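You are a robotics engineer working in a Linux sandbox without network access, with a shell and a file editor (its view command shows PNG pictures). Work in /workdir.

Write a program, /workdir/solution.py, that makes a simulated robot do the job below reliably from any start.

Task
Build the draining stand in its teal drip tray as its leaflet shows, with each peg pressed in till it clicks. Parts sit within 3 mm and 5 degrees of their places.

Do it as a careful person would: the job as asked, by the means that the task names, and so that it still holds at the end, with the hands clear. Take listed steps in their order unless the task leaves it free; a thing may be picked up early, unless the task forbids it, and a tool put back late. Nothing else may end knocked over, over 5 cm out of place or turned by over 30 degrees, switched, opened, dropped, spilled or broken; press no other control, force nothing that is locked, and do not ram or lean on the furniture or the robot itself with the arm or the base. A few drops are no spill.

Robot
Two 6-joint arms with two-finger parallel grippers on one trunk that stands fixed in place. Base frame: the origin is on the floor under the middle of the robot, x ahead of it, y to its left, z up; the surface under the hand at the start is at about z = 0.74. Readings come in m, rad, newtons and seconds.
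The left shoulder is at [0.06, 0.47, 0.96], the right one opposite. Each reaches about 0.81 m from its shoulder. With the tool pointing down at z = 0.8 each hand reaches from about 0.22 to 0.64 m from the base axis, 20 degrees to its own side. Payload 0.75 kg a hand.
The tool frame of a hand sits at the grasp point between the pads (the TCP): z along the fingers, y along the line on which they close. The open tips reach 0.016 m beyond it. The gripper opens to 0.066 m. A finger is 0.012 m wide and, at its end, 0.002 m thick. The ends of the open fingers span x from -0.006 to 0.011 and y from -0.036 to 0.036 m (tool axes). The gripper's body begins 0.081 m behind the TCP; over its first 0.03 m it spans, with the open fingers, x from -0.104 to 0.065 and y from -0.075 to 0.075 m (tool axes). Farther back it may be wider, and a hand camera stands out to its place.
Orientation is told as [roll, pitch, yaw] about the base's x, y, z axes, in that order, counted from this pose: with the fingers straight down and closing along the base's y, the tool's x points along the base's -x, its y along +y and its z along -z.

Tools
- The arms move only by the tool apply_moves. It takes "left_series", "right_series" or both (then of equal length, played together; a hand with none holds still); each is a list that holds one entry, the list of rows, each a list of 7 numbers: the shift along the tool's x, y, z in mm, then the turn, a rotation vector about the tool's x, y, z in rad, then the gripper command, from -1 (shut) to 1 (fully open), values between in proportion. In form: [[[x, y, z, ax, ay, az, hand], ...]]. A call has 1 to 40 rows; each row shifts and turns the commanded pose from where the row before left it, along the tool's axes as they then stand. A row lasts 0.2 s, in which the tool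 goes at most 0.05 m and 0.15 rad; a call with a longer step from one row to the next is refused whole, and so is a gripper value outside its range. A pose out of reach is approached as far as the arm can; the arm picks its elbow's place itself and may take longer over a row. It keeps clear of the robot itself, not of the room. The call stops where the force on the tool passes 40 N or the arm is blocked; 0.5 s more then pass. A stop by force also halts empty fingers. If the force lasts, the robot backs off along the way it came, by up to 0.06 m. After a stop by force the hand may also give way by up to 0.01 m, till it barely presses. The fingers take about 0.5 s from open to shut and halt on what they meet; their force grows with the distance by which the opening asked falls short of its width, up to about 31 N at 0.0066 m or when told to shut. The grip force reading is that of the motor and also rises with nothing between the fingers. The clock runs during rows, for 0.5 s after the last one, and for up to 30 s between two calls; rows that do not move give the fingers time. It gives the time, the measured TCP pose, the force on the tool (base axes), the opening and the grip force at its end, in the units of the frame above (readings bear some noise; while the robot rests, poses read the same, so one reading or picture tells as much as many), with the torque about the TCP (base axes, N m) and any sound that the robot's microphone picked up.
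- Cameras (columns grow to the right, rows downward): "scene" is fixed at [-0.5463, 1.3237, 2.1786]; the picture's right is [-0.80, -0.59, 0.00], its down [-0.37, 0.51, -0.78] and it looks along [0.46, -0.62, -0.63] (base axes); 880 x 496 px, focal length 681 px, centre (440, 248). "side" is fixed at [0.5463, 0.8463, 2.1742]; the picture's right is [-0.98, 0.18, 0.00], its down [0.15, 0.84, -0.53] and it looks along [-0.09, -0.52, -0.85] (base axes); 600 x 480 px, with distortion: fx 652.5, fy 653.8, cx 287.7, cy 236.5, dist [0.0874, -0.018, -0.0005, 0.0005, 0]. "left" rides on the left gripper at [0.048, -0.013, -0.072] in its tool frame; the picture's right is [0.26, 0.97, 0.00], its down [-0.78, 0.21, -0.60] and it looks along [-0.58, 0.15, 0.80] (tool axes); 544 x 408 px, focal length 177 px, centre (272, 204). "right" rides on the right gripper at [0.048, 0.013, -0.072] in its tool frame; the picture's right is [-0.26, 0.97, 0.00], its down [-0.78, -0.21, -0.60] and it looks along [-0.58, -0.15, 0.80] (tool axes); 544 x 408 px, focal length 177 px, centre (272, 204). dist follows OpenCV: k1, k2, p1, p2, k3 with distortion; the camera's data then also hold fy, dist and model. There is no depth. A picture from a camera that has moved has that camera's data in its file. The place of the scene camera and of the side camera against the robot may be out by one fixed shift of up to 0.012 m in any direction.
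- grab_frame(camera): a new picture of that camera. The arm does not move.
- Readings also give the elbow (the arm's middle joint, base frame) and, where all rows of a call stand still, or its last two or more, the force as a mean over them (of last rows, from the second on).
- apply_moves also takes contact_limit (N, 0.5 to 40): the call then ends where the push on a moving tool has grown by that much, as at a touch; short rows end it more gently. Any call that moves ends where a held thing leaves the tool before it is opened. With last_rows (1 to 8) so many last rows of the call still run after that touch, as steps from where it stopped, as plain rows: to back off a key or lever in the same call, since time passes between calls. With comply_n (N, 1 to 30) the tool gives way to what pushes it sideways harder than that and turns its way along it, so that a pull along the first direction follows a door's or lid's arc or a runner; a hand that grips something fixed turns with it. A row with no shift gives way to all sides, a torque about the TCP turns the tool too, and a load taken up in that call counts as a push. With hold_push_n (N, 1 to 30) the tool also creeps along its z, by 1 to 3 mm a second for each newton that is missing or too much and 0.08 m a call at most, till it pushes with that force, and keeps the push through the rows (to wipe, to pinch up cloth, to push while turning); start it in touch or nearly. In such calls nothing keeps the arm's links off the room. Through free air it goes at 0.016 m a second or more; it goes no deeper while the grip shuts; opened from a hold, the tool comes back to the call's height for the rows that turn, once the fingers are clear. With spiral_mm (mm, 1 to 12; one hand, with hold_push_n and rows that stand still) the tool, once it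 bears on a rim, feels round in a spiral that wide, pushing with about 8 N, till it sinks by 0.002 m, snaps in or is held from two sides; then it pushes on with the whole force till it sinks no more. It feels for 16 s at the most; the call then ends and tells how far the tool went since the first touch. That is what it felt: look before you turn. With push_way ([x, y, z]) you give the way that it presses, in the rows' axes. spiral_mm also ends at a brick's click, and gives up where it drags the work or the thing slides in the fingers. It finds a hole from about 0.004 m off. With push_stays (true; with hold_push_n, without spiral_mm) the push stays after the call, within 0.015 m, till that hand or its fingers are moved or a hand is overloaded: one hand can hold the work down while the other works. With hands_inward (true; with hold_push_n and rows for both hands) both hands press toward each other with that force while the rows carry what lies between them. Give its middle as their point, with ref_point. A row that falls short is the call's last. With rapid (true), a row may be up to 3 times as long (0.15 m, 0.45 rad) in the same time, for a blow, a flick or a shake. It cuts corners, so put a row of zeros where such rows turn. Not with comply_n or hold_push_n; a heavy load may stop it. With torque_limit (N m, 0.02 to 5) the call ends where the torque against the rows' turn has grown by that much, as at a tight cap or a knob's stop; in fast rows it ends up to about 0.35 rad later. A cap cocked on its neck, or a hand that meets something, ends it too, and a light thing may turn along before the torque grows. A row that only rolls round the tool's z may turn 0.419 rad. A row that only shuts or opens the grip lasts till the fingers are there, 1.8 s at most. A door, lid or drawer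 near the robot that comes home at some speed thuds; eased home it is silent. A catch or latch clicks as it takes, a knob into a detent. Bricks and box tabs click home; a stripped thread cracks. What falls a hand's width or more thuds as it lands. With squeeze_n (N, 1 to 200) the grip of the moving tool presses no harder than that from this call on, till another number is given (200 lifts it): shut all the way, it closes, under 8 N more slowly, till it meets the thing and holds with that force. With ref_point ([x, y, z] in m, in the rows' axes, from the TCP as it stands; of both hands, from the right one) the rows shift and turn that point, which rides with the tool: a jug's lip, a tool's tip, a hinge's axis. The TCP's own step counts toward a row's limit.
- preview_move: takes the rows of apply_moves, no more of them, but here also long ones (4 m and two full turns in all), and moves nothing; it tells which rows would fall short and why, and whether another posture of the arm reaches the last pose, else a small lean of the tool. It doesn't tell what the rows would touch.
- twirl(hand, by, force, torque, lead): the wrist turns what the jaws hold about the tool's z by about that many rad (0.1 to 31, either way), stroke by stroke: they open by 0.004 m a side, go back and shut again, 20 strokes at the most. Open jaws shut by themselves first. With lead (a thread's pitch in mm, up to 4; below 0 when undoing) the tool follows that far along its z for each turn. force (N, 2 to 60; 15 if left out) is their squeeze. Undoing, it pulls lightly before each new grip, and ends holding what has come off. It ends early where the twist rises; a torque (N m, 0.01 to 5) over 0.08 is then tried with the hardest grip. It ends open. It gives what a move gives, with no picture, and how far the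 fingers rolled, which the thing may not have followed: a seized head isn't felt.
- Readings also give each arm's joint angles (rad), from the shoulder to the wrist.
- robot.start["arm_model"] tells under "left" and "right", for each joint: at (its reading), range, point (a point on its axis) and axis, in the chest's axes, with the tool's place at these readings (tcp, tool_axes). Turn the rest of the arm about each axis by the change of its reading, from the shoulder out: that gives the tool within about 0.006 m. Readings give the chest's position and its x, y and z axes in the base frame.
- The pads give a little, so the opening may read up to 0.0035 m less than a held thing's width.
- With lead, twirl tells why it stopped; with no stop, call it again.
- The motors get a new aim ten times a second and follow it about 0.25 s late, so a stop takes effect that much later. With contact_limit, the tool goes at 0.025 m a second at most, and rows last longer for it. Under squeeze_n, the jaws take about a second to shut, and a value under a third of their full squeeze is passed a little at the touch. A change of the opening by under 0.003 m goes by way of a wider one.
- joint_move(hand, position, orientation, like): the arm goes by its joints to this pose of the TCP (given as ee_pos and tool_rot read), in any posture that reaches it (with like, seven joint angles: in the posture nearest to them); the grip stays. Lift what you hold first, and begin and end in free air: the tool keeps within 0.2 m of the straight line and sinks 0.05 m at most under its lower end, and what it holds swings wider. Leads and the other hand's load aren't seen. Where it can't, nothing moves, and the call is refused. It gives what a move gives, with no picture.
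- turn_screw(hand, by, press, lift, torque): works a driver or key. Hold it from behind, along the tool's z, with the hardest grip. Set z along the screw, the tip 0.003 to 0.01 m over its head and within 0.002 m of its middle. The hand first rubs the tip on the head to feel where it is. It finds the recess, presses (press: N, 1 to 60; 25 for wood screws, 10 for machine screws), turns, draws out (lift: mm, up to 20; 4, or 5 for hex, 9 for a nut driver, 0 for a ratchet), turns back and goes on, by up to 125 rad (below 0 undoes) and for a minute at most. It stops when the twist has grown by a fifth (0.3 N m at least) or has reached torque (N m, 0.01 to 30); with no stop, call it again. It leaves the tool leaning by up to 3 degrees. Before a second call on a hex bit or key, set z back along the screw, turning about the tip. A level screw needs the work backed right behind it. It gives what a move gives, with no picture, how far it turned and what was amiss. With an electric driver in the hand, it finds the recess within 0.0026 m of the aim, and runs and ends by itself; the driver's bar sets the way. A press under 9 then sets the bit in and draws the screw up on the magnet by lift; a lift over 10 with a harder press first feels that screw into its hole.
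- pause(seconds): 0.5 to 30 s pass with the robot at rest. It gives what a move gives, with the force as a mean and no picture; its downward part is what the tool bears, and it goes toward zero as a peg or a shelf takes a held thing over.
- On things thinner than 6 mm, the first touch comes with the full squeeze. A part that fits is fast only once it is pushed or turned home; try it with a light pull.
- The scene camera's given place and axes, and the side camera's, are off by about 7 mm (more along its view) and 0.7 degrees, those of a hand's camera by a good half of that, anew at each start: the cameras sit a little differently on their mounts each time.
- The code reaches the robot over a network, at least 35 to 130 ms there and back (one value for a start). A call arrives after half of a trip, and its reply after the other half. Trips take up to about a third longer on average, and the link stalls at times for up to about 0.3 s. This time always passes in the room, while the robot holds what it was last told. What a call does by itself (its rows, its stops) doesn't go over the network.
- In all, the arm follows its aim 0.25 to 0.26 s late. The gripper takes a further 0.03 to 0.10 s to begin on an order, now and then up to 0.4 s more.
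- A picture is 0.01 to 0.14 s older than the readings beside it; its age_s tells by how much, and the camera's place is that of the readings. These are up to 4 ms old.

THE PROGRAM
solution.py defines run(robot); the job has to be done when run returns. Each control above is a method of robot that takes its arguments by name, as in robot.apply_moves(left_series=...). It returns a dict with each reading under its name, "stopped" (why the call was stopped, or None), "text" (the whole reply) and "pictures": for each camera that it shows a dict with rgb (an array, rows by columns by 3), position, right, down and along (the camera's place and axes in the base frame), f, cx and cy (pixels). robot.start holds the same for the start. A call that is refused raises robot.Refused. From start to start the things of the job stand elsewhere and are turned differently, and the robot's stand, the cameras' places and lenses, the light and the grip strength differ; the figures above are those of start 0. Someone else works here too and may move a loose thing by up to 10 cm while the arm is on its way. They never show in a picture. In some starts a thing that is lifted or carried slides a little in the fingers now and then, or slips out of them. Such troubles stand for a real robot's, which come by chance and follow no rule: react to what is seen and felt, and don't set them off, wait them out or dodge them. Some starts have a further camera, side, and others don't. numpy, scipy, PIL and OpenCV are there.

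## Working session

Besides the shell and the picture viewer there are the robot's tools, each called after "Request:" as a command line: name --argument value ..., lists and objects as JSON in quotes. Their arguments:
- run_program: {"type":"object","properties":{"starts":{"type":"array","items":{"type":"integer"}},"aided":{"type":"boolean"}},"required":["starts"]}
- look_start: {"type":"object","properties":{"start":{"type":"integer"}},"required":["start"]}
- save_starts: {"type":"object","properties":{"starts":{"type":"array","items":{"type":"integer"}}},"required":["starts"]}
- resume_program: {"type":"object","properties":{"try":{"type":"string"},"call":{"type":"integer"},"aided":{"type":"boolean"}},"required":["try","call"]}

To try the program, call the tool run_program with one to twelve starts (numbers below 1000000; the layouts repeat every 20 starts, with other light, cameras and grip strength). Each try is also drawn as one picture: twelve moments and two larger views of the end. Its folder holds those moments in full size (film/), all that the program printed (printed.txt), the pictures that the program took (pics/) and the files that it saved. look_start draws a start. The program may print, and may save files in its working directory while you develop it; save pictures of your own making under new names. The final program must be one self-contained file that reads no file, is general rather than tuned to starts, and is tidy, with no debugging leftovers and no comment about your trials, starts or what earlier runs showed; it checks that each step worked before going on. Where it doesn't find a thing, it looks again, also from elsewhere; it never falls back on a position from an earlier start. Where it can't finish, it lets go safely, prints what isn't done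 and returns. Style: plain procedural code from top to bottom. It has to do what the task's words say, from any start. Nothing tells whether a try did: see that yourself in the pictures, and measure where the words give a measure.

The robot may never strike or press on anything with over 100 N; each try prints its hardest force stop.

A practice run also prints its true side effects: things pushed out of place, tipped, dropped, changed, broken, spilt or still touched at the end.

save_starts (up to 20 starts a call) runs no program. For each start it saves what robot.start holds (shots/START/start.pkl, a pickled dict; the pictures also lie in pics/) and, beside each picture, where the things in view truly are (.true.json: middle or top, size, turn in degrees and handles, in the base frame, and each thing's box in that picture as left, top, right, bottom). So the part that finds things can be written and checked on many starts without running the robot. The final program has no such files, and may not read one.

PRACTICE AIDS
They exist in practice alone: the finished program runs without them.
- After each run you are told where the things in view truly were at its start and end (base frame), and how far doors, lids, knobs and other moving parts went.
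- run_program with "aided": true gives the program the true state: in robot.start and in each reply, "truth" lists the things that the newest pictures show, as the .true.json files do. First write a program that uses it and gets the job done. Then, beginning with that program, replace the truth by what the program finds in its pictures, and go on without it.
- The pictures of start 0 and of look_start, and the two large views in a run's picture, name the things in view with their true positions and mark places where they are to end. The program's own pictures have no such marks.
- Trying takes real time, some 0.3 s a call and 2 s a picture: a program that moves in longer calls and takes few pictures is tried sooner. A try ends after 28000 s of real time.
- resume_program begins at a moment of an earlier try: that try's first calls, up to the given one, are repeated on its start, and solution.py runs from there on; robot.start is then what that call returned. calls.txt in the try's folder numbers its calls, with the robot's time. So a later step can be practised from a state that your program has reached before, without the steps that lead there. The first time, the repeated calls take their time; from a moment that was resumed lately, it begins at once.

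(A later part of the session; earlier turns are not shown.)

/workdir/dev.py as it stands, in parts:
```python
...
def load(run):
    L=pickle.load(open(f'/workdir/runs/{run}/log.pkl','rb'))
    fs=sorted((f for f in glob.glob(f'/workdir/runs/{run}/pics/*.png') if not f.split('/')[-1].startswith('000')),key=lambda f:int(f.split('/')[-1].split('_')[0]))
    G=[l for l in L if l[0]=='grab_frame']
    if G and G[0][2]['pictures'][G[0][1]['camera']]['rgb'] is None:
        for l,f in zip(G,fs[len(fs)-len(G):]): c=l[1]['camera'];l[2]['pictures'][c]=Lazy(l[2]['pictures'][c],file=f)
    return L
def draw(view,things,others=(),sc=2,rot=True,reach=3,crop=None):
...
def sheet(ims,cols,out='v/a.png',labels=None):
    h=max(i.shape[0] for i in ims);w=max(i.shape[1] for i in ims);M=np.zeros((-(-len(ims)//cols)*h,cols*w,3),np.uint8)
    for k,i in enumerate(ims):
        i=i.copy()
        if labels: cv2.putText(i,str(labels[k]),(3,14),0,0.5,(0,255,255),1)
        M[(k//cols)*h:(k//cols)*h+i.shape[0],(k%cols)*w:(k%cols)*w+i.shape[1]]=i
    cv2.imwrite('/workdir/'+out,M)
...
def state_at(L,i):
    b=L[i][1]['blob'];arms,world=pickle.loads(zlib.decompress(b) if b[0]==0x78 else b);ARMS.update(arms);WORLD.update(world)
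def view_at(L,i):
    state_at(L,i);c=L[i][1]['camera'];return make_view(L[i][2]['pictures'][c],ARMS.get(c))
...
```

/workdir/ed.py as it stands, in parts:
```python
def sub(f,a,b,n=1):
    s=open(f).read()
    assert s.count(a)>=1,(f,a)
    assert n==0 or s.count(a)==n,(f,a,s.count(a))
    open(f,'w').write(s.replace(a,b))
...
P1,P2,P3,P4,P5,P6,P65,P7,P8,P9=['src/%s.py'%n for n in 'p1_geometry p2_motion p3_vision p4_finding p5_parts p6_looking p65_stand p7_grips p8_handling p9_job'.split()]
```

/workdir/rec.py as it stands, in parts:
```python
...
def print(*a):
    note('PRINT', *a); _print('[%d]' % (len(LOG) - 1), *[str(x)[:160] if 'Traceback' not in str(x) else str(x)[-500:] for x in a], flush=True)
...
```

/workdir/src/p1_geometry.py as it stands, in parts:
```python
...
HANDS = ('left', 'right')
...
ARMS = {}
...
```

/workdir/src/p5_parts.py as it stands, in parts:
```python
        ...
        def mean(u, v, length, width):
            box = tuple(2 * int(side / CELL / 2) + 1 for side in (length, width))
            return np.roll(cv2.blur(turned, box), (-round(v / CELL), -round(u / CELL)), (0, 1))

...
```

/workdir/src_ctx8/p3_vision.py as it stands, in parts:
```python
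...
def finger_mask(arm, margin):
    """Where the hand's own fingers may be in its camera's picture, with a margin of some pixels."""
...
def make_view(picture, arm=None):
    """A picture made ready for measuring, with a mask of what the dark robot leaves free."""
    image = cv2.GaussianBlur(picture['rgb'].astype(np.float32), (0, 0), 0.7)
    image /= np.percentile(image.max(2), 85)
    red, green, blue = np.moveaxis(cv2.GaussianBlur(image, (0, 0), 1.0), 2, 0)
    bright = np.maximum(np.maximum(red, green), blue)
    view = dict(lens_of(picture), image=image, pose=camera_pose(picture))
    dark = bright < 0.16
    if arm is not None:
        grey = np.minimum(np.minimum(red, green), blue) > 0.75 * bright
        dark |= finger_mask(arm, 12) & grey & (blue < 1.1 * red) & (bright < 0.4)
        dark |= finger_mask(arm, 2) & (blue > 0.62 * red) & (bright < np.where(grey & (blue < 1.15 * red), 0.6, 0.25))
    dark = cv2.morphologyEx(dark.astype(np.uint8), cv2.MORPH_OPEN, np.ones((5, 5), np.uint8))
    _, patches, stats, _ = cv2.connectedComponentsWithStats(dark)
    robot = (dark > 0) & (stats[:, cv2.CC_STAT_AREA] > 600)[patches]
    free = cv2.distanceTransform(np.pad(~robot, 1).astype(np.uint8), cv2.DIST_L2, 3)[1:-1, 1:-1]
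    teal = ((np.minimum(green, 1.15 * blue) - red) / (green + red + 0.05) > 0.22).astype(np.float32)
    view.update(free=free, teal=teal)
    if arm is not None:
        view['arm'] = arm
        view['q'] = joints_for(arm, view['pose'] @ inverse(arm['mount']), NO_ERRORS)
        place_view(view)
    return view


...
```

```bash
cd /workdir; cat > t54.py <<'E'
from dev import *
import os
for run in sorted(os.listdir('runs')):
    if not run.startswith(('042','043')): continue
    L=load(run);G=[i for i,l in enumerate(L) if l[0]=='grab_frame' and l[1]['camera'] in HANDS]
    out=[]
    for h in HANDS:
        R=[]
        for i in [g for g in G if L[g][1]['camera']==h][5::14][:6]:
            v=view_at(L,i);m=cv2.erode(finger_mask(ARMS[h],0+1).astype(np.uint8),np.ones((11,11)))>0;m[-30:]=False
            px=v['image'][m];b=px.max(1);px=px[b<np.percentile(b,80)]
            R.append((np.median(px.max(1)),np.percentile(px.max(1),90),np.median(px[:,2]/(px[:,0]+1e-3)),np.percentile(px[:,2]/(px[:,0]+1e-3),5),np.mean((v['free'][m]>4)&(b<0.3))))
        R=np.array(R);out.append(np.r_[R[:,:2].mean(0),R[:,2].min(),R[:,2].max(),R[:,3].min(),R[:,4].max()])
    print(run,*out)
E
python3 t54.py
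```

```text
042_start41 [0.18 0.25 0.81 0.88 0.68 0.02] [0.16 0.29 0.73 0.88 0.53 0.02]
042_start42 [0.16 0.24 0.73 0.86 0.5  0.04] [0.16 0.29 0.62 0.73 0.44 0.08]
042_start44 [0.16 0.23 0.75 0.81 0.49 0.05] [0.16 0.27 0.66 0.78 0.44 0.05]
042_start46 [0.14 0.22 0.81 0.86 0.57 0.03] [0.17 0.26 1.06 1.15 0.82 0.03]
042_start49 [0.17 0.25 0.7  0.8  0.53 0.11] [0.14 0.2  0.68 0.79 0.52 0.04]
042_start50 [0.15 0.24 0.56 0.64 0.42 0.2 ] [0.17 0.27 0.8  0.92 0.62 0.01]
042_start52 [0.16 0.25 0.61 0.68 0.4  0.21] [0.15 0.23 0.67 0.79 0.49 0.05]
042_start53 [0.15 0.23 0.69 0.74 0.51 0.06] [0.16 0.24 0.71 0.81 0.56 0.02]
042_start55 [0.15 0.22 0.7  0.8  0.47 0.1 ] [0.13 0.2  0.69 0.82 0.53 0.01]
042_start57 [0.15 0.22 0.73 0.86 0.53 0.03] [0.18 0.24 0.78 0.84 0.54 0.02]
042_start58 [0.14 0.2  0.74 0.87 0.56 0.05] [0.15 0.23 0.7  0.77 0.52 0.09]
042_start59 [0.16 0.29 0.73 0.81 0.52 0.02] [0.17 0.25 0.75 0.85 0.49 0.04]
043_start60 [0.18 0.26 0.77 0.88 0.59 0.01] [0.18 0.26 0.72 0.76 0.51 0.09]
043_start63 [0.14 0.21 0.72 0.88 0.55 0.04] [0.16 0.23 0.61 0.72 0.44 0.13]
043_start65 [0.15 0.28 0.61 0.75 0.44 0.15] [0.16 0.26 0.72 0.76 0.55 0.02]
043_start67 [0.14 0.2  0.73 0.85 0.59 0.02] [0.18 0.26 0.78 0.92 0.54 0.04]
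043_start68 [0.15 0.23 0.64 0.67 0.46 0.14] [0.17 0.31 0.66 0.75 0.46 0.07]
043_start69 [0.14 0.19 0.74 0.83 0.54 0.05] [0.16 0.24 0.59 0.73 0.44 0.07]
043_start70 [0.16 0.24 0.68 0.74 0.45 0.11] [0.17 0.25 0.72 0.82 0.52 0.05]
043_start71 [0.16 0.23 0.75 0.87 0.54 0.03] [0.13 0.21 0.74 0.81 0.42 0.02]
043_start74 [0.15 0.22 0.78 0.87 0.57 0.02] [0.14 0.22 0.75 0.86 0.59 0.01]
043_start76 [0.14 0.2  0.68 0.82 0.52 0.04] [0.16 0.23 0.67 0.72 0.49 0.06]
043_start77 [0.16 0.26 0.83 0.95 0.68 0.01] [0.19 0.28 0.75 0.88 0.51 0.04]
043_start78 [0.15 0.26 0.75 0.87 0.46 0.06] [0.17 0.25 0.69 0.8  0.52 0.04]
```

```bash
cd /workdir; cp -r src src_ctx9; cat ed.py; python3 - <<'E'
from ed import *
sub(P3,'''        grey = np.minimum(np.minimum(red, green), blue) > 0.75 * bright
        dark |= finger_mask(arm, 12) & grey & (blue < 1.1 * red) & (bright < 0.4)
        dark |= finger_mask(arm, 2) & (blue > 0.62 * red) & (bright < np.where(grey & (blue < 1.15 * red), 0.6, 0.25))
''','''        fingers, tint = finger_mask(arm, 2), blue / (red + 0.001)
        tint /= np.median(tint[fingers & (bright <= np.median(bright[fingers]))])
        grey = (tint > 0.9) & (tint < 1.4) & (green < 1.15 * red)
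        dark |= finger_mask(arm, 12) & grey & (bright < 0.4)
        dark |= fingers & (tint > 0.7) & (bright < np.where(grey, 0.6, 0.28))
''')
E
cat > t55.py <<'E'
from dev import *
new=make_view
G=dict(globals());exec(open('src_ctx9/p3_vision.py').read(),G);old=G['make_view']
ims=[]
for a in sys.argv[1:]:
    run,c=a.split(':');L=load(run);c=int(c)
    while L[c][0]!='grab_frame': c+=1
    state_at(L,c);h=L[c][1]['camera']
    for f in (old,new):
        v=f(L[c][2]['pictures'][h],ARMS[h]);ims.append(draw(v,[],[],0.9))
sheet(ims,4)
E
python3 t55.py 043_start69:159 043_start69:458 042_start50:100 042_start52:130 042_start46:300 043_start65:111 043_start67:153 043_start77:400
```

```text
def sub(f,a,b,n=1):
    s=open(f).read()
    assert s.count(a)>=1,(f,a)
    assert n==0 or s.count(a)==n,(f,a,s.count(a))
    open(f,'w').write(s.replace(a,b))
def between(f,a,b,new):
    s=open(f).read();i=s.index(a);j=s.index(b,i) if b else len(s)
    open(f,'w').write(s[:i]+new+s[j:])
P1,P2,P3,P4,P5,P6,P65,P7,P8,P9=['src/%s.py'%n for n in 'p1_geometry p2_motion p3_vision p4_finding p5_parts p6_looking p65_stand p7_grips p8_handling p9_job'.split()]
```

View /workdir/v/a.png

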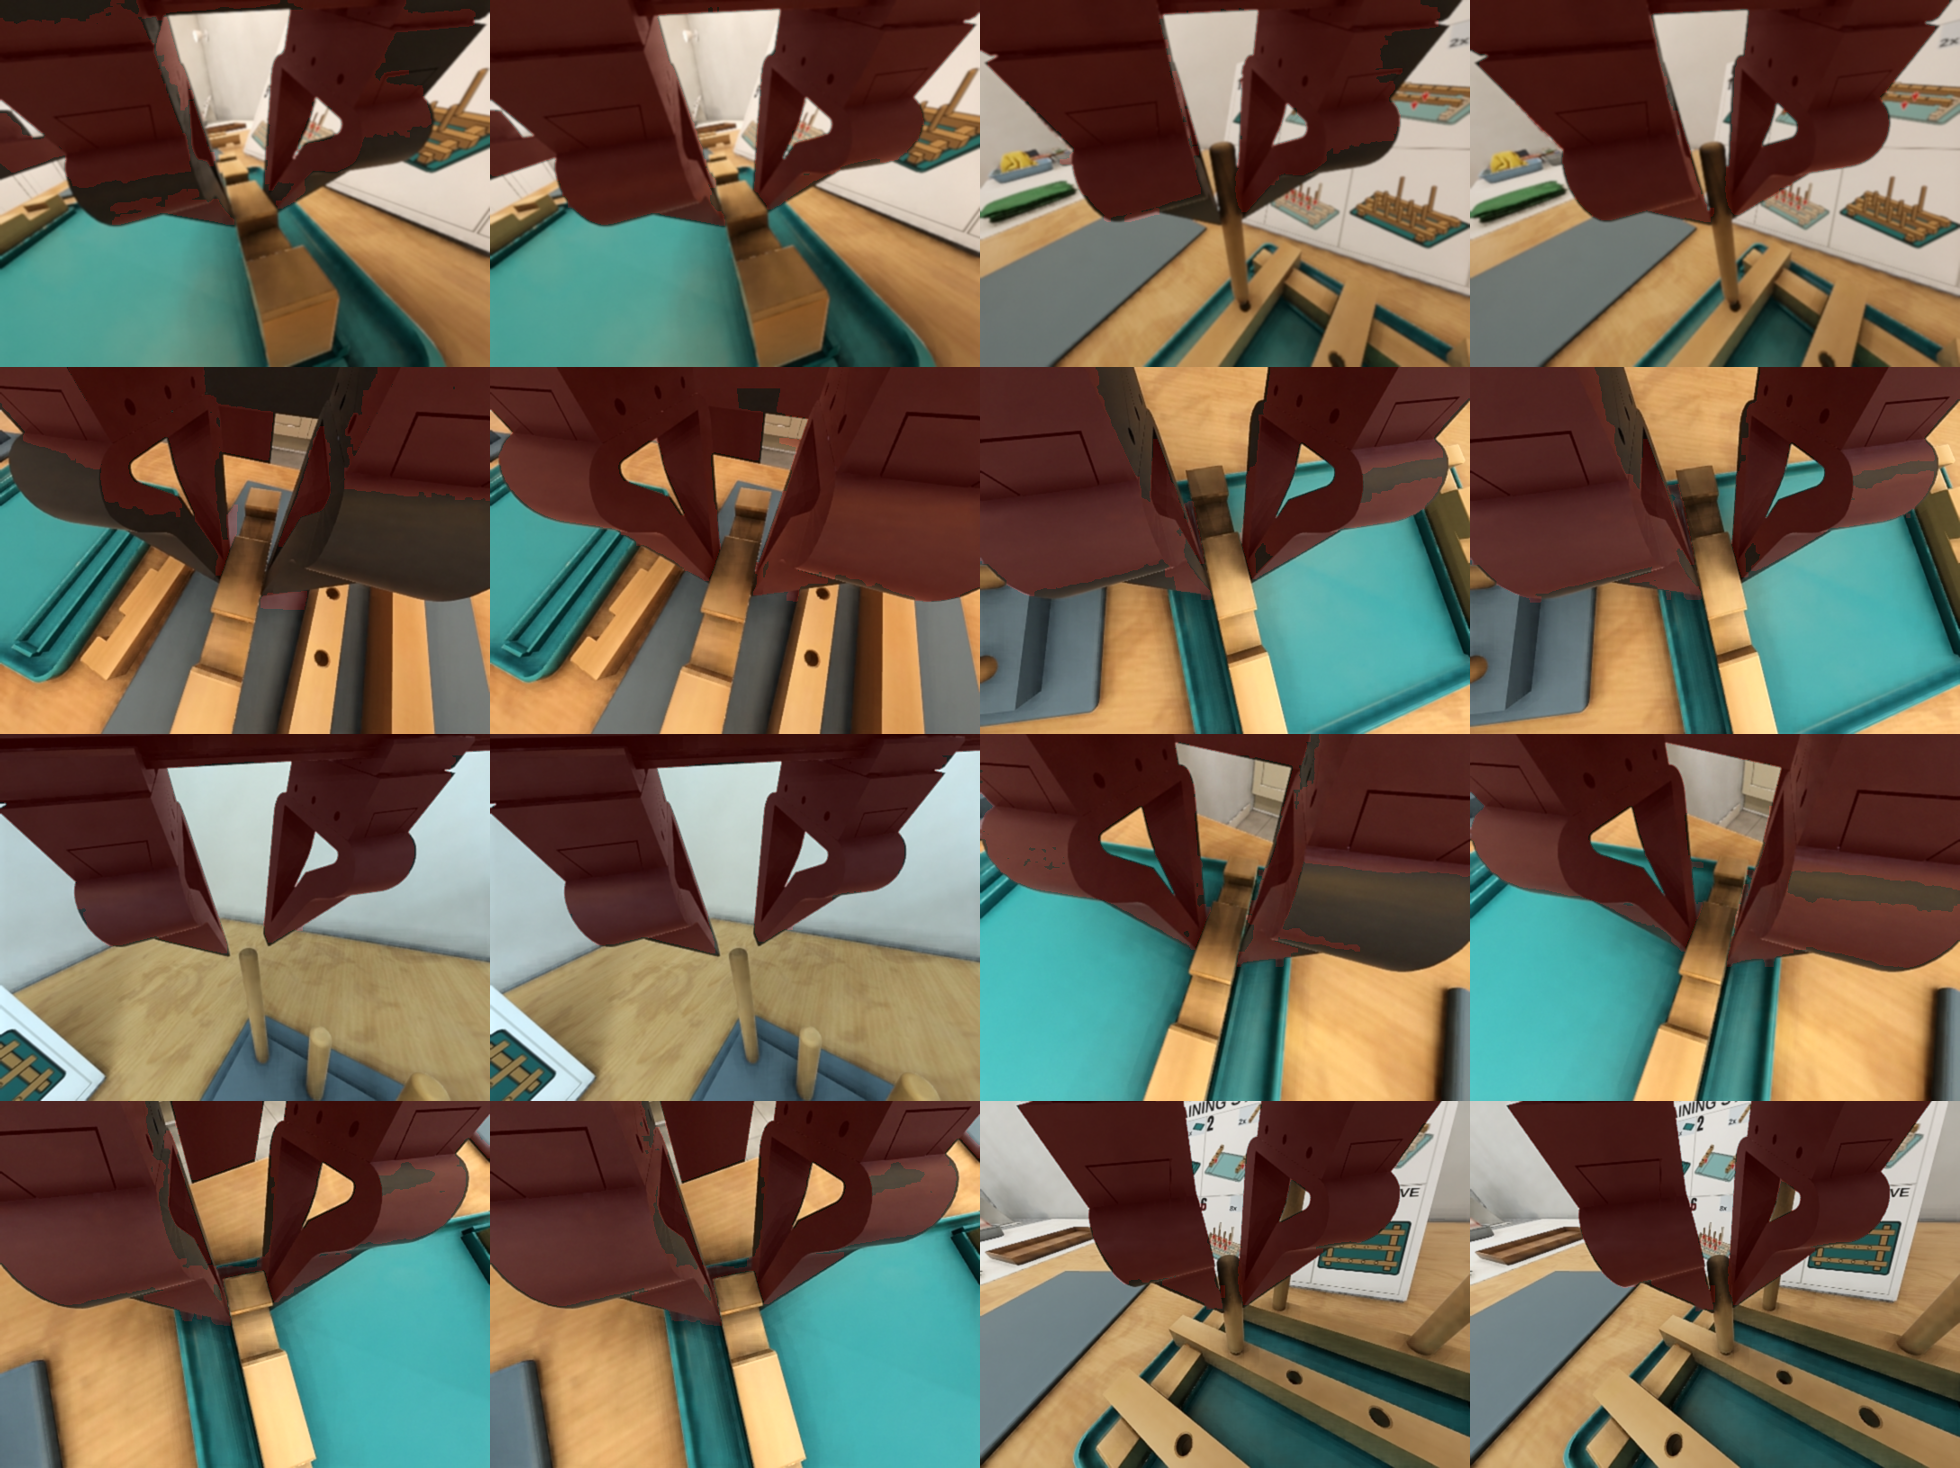

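```bash
cd /workdir; sed -i 's/np.where(grey, 0.6, 0.28)/np.where(grey, 0.6, 0.35)/' src/p3_vision.py; grep -A1 calibration runs/043_start69/notes.txt | cut -c1-330; for r in runs/043_* runs/042_*; do awk -v r=$r '/ stand /{gsub(/[\[\]]/," "); if($1>280){n++; s+=$7; m+=$3}} END{printf "%s n=%d z=%.2f met=%.2f\n", r,n,s/n,m/n}' $r/notes.txt; done; cat src/p7_grips.py
```

```text
[55] calibration 0 [1.1 1.6 1.1 0.6 1.7 0.6 1.1 1.2 1.4 1.3 0.7 1.1 1.  1.1 0.7 1.7 0.8 1.3 0.7 1.3 2.3 1.9 1.1 1.3] [[ -0.2  -1.2   2.5   5.9  -0.5 -11.4  -0.8  -0.8  24.2  -0.1  26.9   4.9   3.   -3.4  -0.6  -4.6  -3.4]
 [  0.2   1.2   0.    0.7  -3.1  -3.7  -0.1   0.1  -2.   20.5  43.1   0.8   5.8  -1.5  -2.7   5.2   4.2]] [462.3 -50.5] -9.28
runs/043_start60 n=34 z=0.04 met=0.71
runs/043_start63 n=40 z=-0.12 met=0.76
runs/043_start65 n=8 z=0.28 met=0.89
runs/043_start67 n=71 z=-0.15 met=0.86
runs/043_start68 n=53 z=0.05 met=0.65
runs/043_start69 n=76 z=1.11 met=0.68
runs/043_start70 n=36 z=0.19 met=0.73
runs/043_start71 n=42 z=0.09 met=0.86
runs/043_start74 n=47 z=-0.71 met=0.70
runs/043_start76 n=50 z=0.16 met=0.81
runs/043_start77 n=49 z=-0.33 met=0.79
runs/043_start78 n=37 z=0.99 met=0.78
runs/042_start41 n=47 z=0.16 met=0.78
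runs/042_start42 n=52 z=0.18 met=0.76
runs/042_start44 n=53 z=0.41 met=0.81
runs/042_start46 n=34 z=-0.04 met=0.81
runs/042_start49 n=48 z=-0.82 met=0.81
runs/042_start50 n=42 z=0.09 met=0.80
runs/042_start52 n=60 z=-0.25 met=0.76
runs/042_start53 n=48 z=-0.77 met=0.79
runs/042_start55 n=46 z=-0.57 met=0.78
runs/042_start58 n=18 z=0.64 met=0.85
runs/042_start59 n=66 z=-0.21 met=0.78


# ---------------------------------------------------------------- choosing grips

PAD = np.array([0.0025, 0, 0.008])
SPARE = 0.012
GRIP = np.dtype([('pose', float, (4, 4)), ('width', float), ('cost', float)])


def tip_reach(lean):
    """How far the fingertips reach below the middle of the pads when the hand leans."""
    return 0.008 * np.cos(lean) + 0.0065 * abs(np.sin(lean))


def bar_grips(length, height, notches, holes, **_):
    offsets = np.arange(-0.08, 0.081, 0.02) if holes else (-0.081, -0.031, 0.031, 0.081)
    for face in range(4):
        half, width = (WIDTH / 2, height) if face % 2 else (height / 2, WIDTH)
        tips = 0.020 if holes and face % 2 == 0 else 0.016
        for offset in offsets:
            for lean in np.radians(np.arange(-40, 41, 10)):
                at_pads = pose((offset, 0, half - tips + tip_reach(lean)), spin(1, lean) @ DOWN)
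                yield pose(turn=spin(0, face * np.pi / 2)) @ at_pads, width, (offset / 0.09) ** 2 + (lean / 0.9) ** 2


def peg_grips(length):
    for depth in np.arange(0.012, length - TENON - 0.008, 0.012):
        for lean in np.radians([0, -10, -20, -30, -45, -60, -90, 10, 60, 90]):
            aside = np.sign(lean) * (tip_reach(np.pi / 2 - abs(lean)) - 0.0045) * (abs(lean) > 0.7)
            at_pads = pose((aside, 0, length - depth), spin(1, lean) @ DOWN)
            yield at_pads, 2 * PEG_RADIUS, ((depth - 0.030) / 0.04) ** 2 + ((lean + 0.25) / 0.8) ** 2 + 0.5 * (lean > 0)


def all_grips(kind):
    """The ways to hold a part: the tool's pose in the part's axes, the width gripped and a cost."""
    grips = np.array(list(bar_grips(**BARS[kind]) if kind in BARS else peg_grips(PEGS[kind])), GRIP)
    grips['pose'] = grips['pose'] @ pose(-PAD)
    gaps = box_gaps(dict(kind=kind, pose=np.eye(4)), carry(grips['pose'], PALM[:, :3])) - PALM[:, 3]
    return grips[gaps.min(1) > 0.006]


def fingertip(turn):
    """The point of the shut fingers that is lowest when the tool is turned so."""
    return pose((0.0025 - 0.0055 * np.clip(turn[2, 0] / 0.14, -1, 1), 0, 0.016))


def peg_presses(length):
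    for lean in np.radians([0, -10, -20, -30, -45, 10, 20, 30]):
        turn = spin(1, lean) @ DOWN
        yield pose((0, 0, length), turn) @ inverse(fingertip(turn)), 0.0, (lean / 0.5) ** 2


GRIPS = {kind: all_grips(kind) for kind in (*BARS, *PEGS)}
PRESSES = {kind: np.array(list(peg_presses(length)), GRIP) for kind, length in PEGS.items()}


def like_turns(kind, count=24):
    """The turns that leave a part looking the same."""
    return pose(turn=spin(2, np.linspace(0, 2 * np.pi, count if kind in PEGS else 2, endpoint=False)))


def sight_blocked(arm, tools, peg, others):
    """For each pose of the tool, whether another peg would hide this peg's tip from the camera."""
    eyes, shares = (tools @ eye_in_tool(arm))[:, None, :3, 3], np.linspace(0.2, 0.9, 8)[:, None]
    line = eyes * shares + carry(peg['pose'], TENON * UP) * (1 - shares)
    return sum(box_gaps(other, line).min(1) < 0.008 for other in others if other['kind'] in PEGS) > 0


def rate_rest(arm, thing, grips, others):
    """For each grip on a thing at rest, the cost and the tool's pose, in the best of the like turns."""
    tools = thing['pose'] @ like_turns(thing['kind'])[:, None] @ grips['pose']
    q = joints_for(arm, tools)
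    ease = np.minimum(room(q), room(joints_for(arm, shifted(tools, RISE * UP))) + 0.03)
    gaps = np.zeros(ease.shape)
    for width in set(grips['width']):
        test = (ease > 0.02) & (grips['width'] == width) & (tools[..., 2, 2] < -0.4)
        if test.any():
            gaps[test] = np.min([room_gaps(shifted(tools[test], rise * UP), hand_balls(width + SPARE), others)
                                 for rise in (0, RISE / 3, RISE)], 0)
    costs = grips['cost'] + np.exp(-np.abs(ease) / 0.1) + 0.1 * q[..., 3] ** 2 + 2 * np.exp(-np.abs(gaps) / 0.003)
    costs += np.exp((0.6 - q[..., 2]) / 0.25) + WORLD['chance'].uniform(0, 0.5 * WORLD['setbacks'], costs.shape)
    costs[gaps < 0.0005] = np.inf
    if thing['kind'] in PEGS and thing['pose'][2, 3] > PEG_FOOT + 0.015:
        costs[gaps > 0] += 1.2 * sight_blocked(arm, tools[gaps > 0], thing, others)
    best = costs.argmin(0), np.arange(len(grips))
    return costs[best], tools[best]


def meeting_poses(kind):
    """Poses of a part in the free air between the two shoulders."""
    chance = np.random.default_rng(0)
    middles = chance.uniform((0.30, -0.08, 0.92), (0.44, 0.08, 1.0), (4000, 3))
    turns = Rotation.from_quat(chance.normal(size=(4000, 4))).as_matrix()
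    poses = pose(middles, turns) @ pose(-np.mean(SHAPES[kind]['bounds'], 0))
    poses = poses[np.abs(turns[:, 2, 0]) < (0.4 if kind in BARS else 1)][:1200]
    return poses[room_gaps(poses, load_balls(kind, np.eye(4)), WORLD['things']) >= AMPLE]


def rate_handover(giver, kind, given, taken):
    """For each pair of grips, the cost of a handover, the part's pose for it and the taker's grip on it."""
    meetings = meeting_poses(kind)
    taken = (like_turns(kind, 4)[:, None] @ taken['pose']).reshape(-1, 4, 4), len(taken)
    eases = []
    for arm, grips in ((giver, given['pose']), (partner(giver), taken[0])):
        tools = meetings @ grips[:, None]
        q = joints_for(arm, tools)
        ease = np.minimum(np.minimum(room(q), 0.35), 0.5 * (-0.3 - tools[..., 2, 2])) - 0.04 * q[..., 3] ** 2
        eases.append(ease.astype(np.float32))
    balls = hand_balls(0.034, FINGER_BALLS)
    centres = carry(taken[0], balls[:, :3])
    costs, where = [], []
    for grip, ease in zip(given['pose'], eases[0]):
        both = np.minimum(ease, eases[1])
        gaps = ball_gaps(centres, balls[:, 3], carry(grip, balls[:, :3]), balls[:, 3])
        cost = 1 + np.exp(-np.abs(both.max(1)) / 0.1) + 2 * np.exp(-np.abs(gaps) / 0.015)
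        costs.append(np.where((both.max(1) > 0.05) & (gaps > 0.008), cost, np.inf))
        where.append(both.argmax(1))
    costs, where = np.array(costs), np.array(where)
    best = costs.reshape(len(given), -1, taken[1]).argmin(1) * taken[1] + np.arange(taken[1])
    return np.take_along_axis(costs, best, 1), meetings[np.take_along_axis(where, best, 1)], taken[0][best]


def cheapest(costs, count):
    order = np.argsort(costs)[:count]
    return order[np.isfinite(costs[order])]


def rate_onward(arm, part, grips, target, handovers):
    """For each grip, the least cost of bringing the part to the target, and the handover to begin with, if any."""
    costs = rate_rest(arm, dict(part, pose=target), grips, things_but(part))[0]
    firsts = [None] * len(grips)
    if handovers and len(grips):
        next_grips = GRIPS[part['kind']]
        onward = rate_onward(partner(arm), part, next_grips, target, handovers - 1)[0]
        best = cheapest(onward, 40)
        if len(best):
            ways, meetings, taken = rate_handover(arm, part['kind'], grips, next_grips[best])
            ways += onward[best]
            for i, j in enumerate(ways.argmin(1)):
                if ways[i, j] < costs[i]:
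                    costs[i], firsts[i] = ways[i, j], (meetings[i, j], taken[i, j], next_grips['width'][best[j]])
    return costs, firsts


def plan_pick(parts):
    """The cheapest pick, as part, arm, the tool's pose and the width gripped. A peg's grip should also serve
    for the other holes that it may have to try."""
    for handovers in range(3):
        plans = [(np.inf,)]
        for part in parts:
            grips = GRIPS[part['kind']]
            for arm in ARMS.values():
                costs, tools = rate_rest(arm, part, grips, things_but(part))
                best = cheapest(costs, 40)
                if len(best):
                    onward = np.array([rate_onward(arm, part, grips[best], target, handovers)[0]
                                       for target in targets_for(part).values()])
                    total = costs[best] + onward.min(0)
                    fallback = np.minimum(onward, 6).max(0) * (part['kind'] in PEGS)
                    i = np.argmin(total + fallback)
                    plans.append((total[i], part, arm, tools[best[i]], grips['width'][best[i]]))
        cost, *plan = min(plans, key=lambda plan: plan[0])
        if cost < (2.5, np.inf, np.inf)[handovers]:
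            note('PLAN', plan[0]['kind'], plan[0].get('number'), plan[1]['hand'], 'cost', cost, 'handovers', handovers)
            return plan
    raise Trouble('no hand can bring a %s to its place' % parts[0]['kind'])awk: cmd. line:1: (FILENAME=runs/042_start57/notes.txt FNR=80) fatal: division by zero attempted
```

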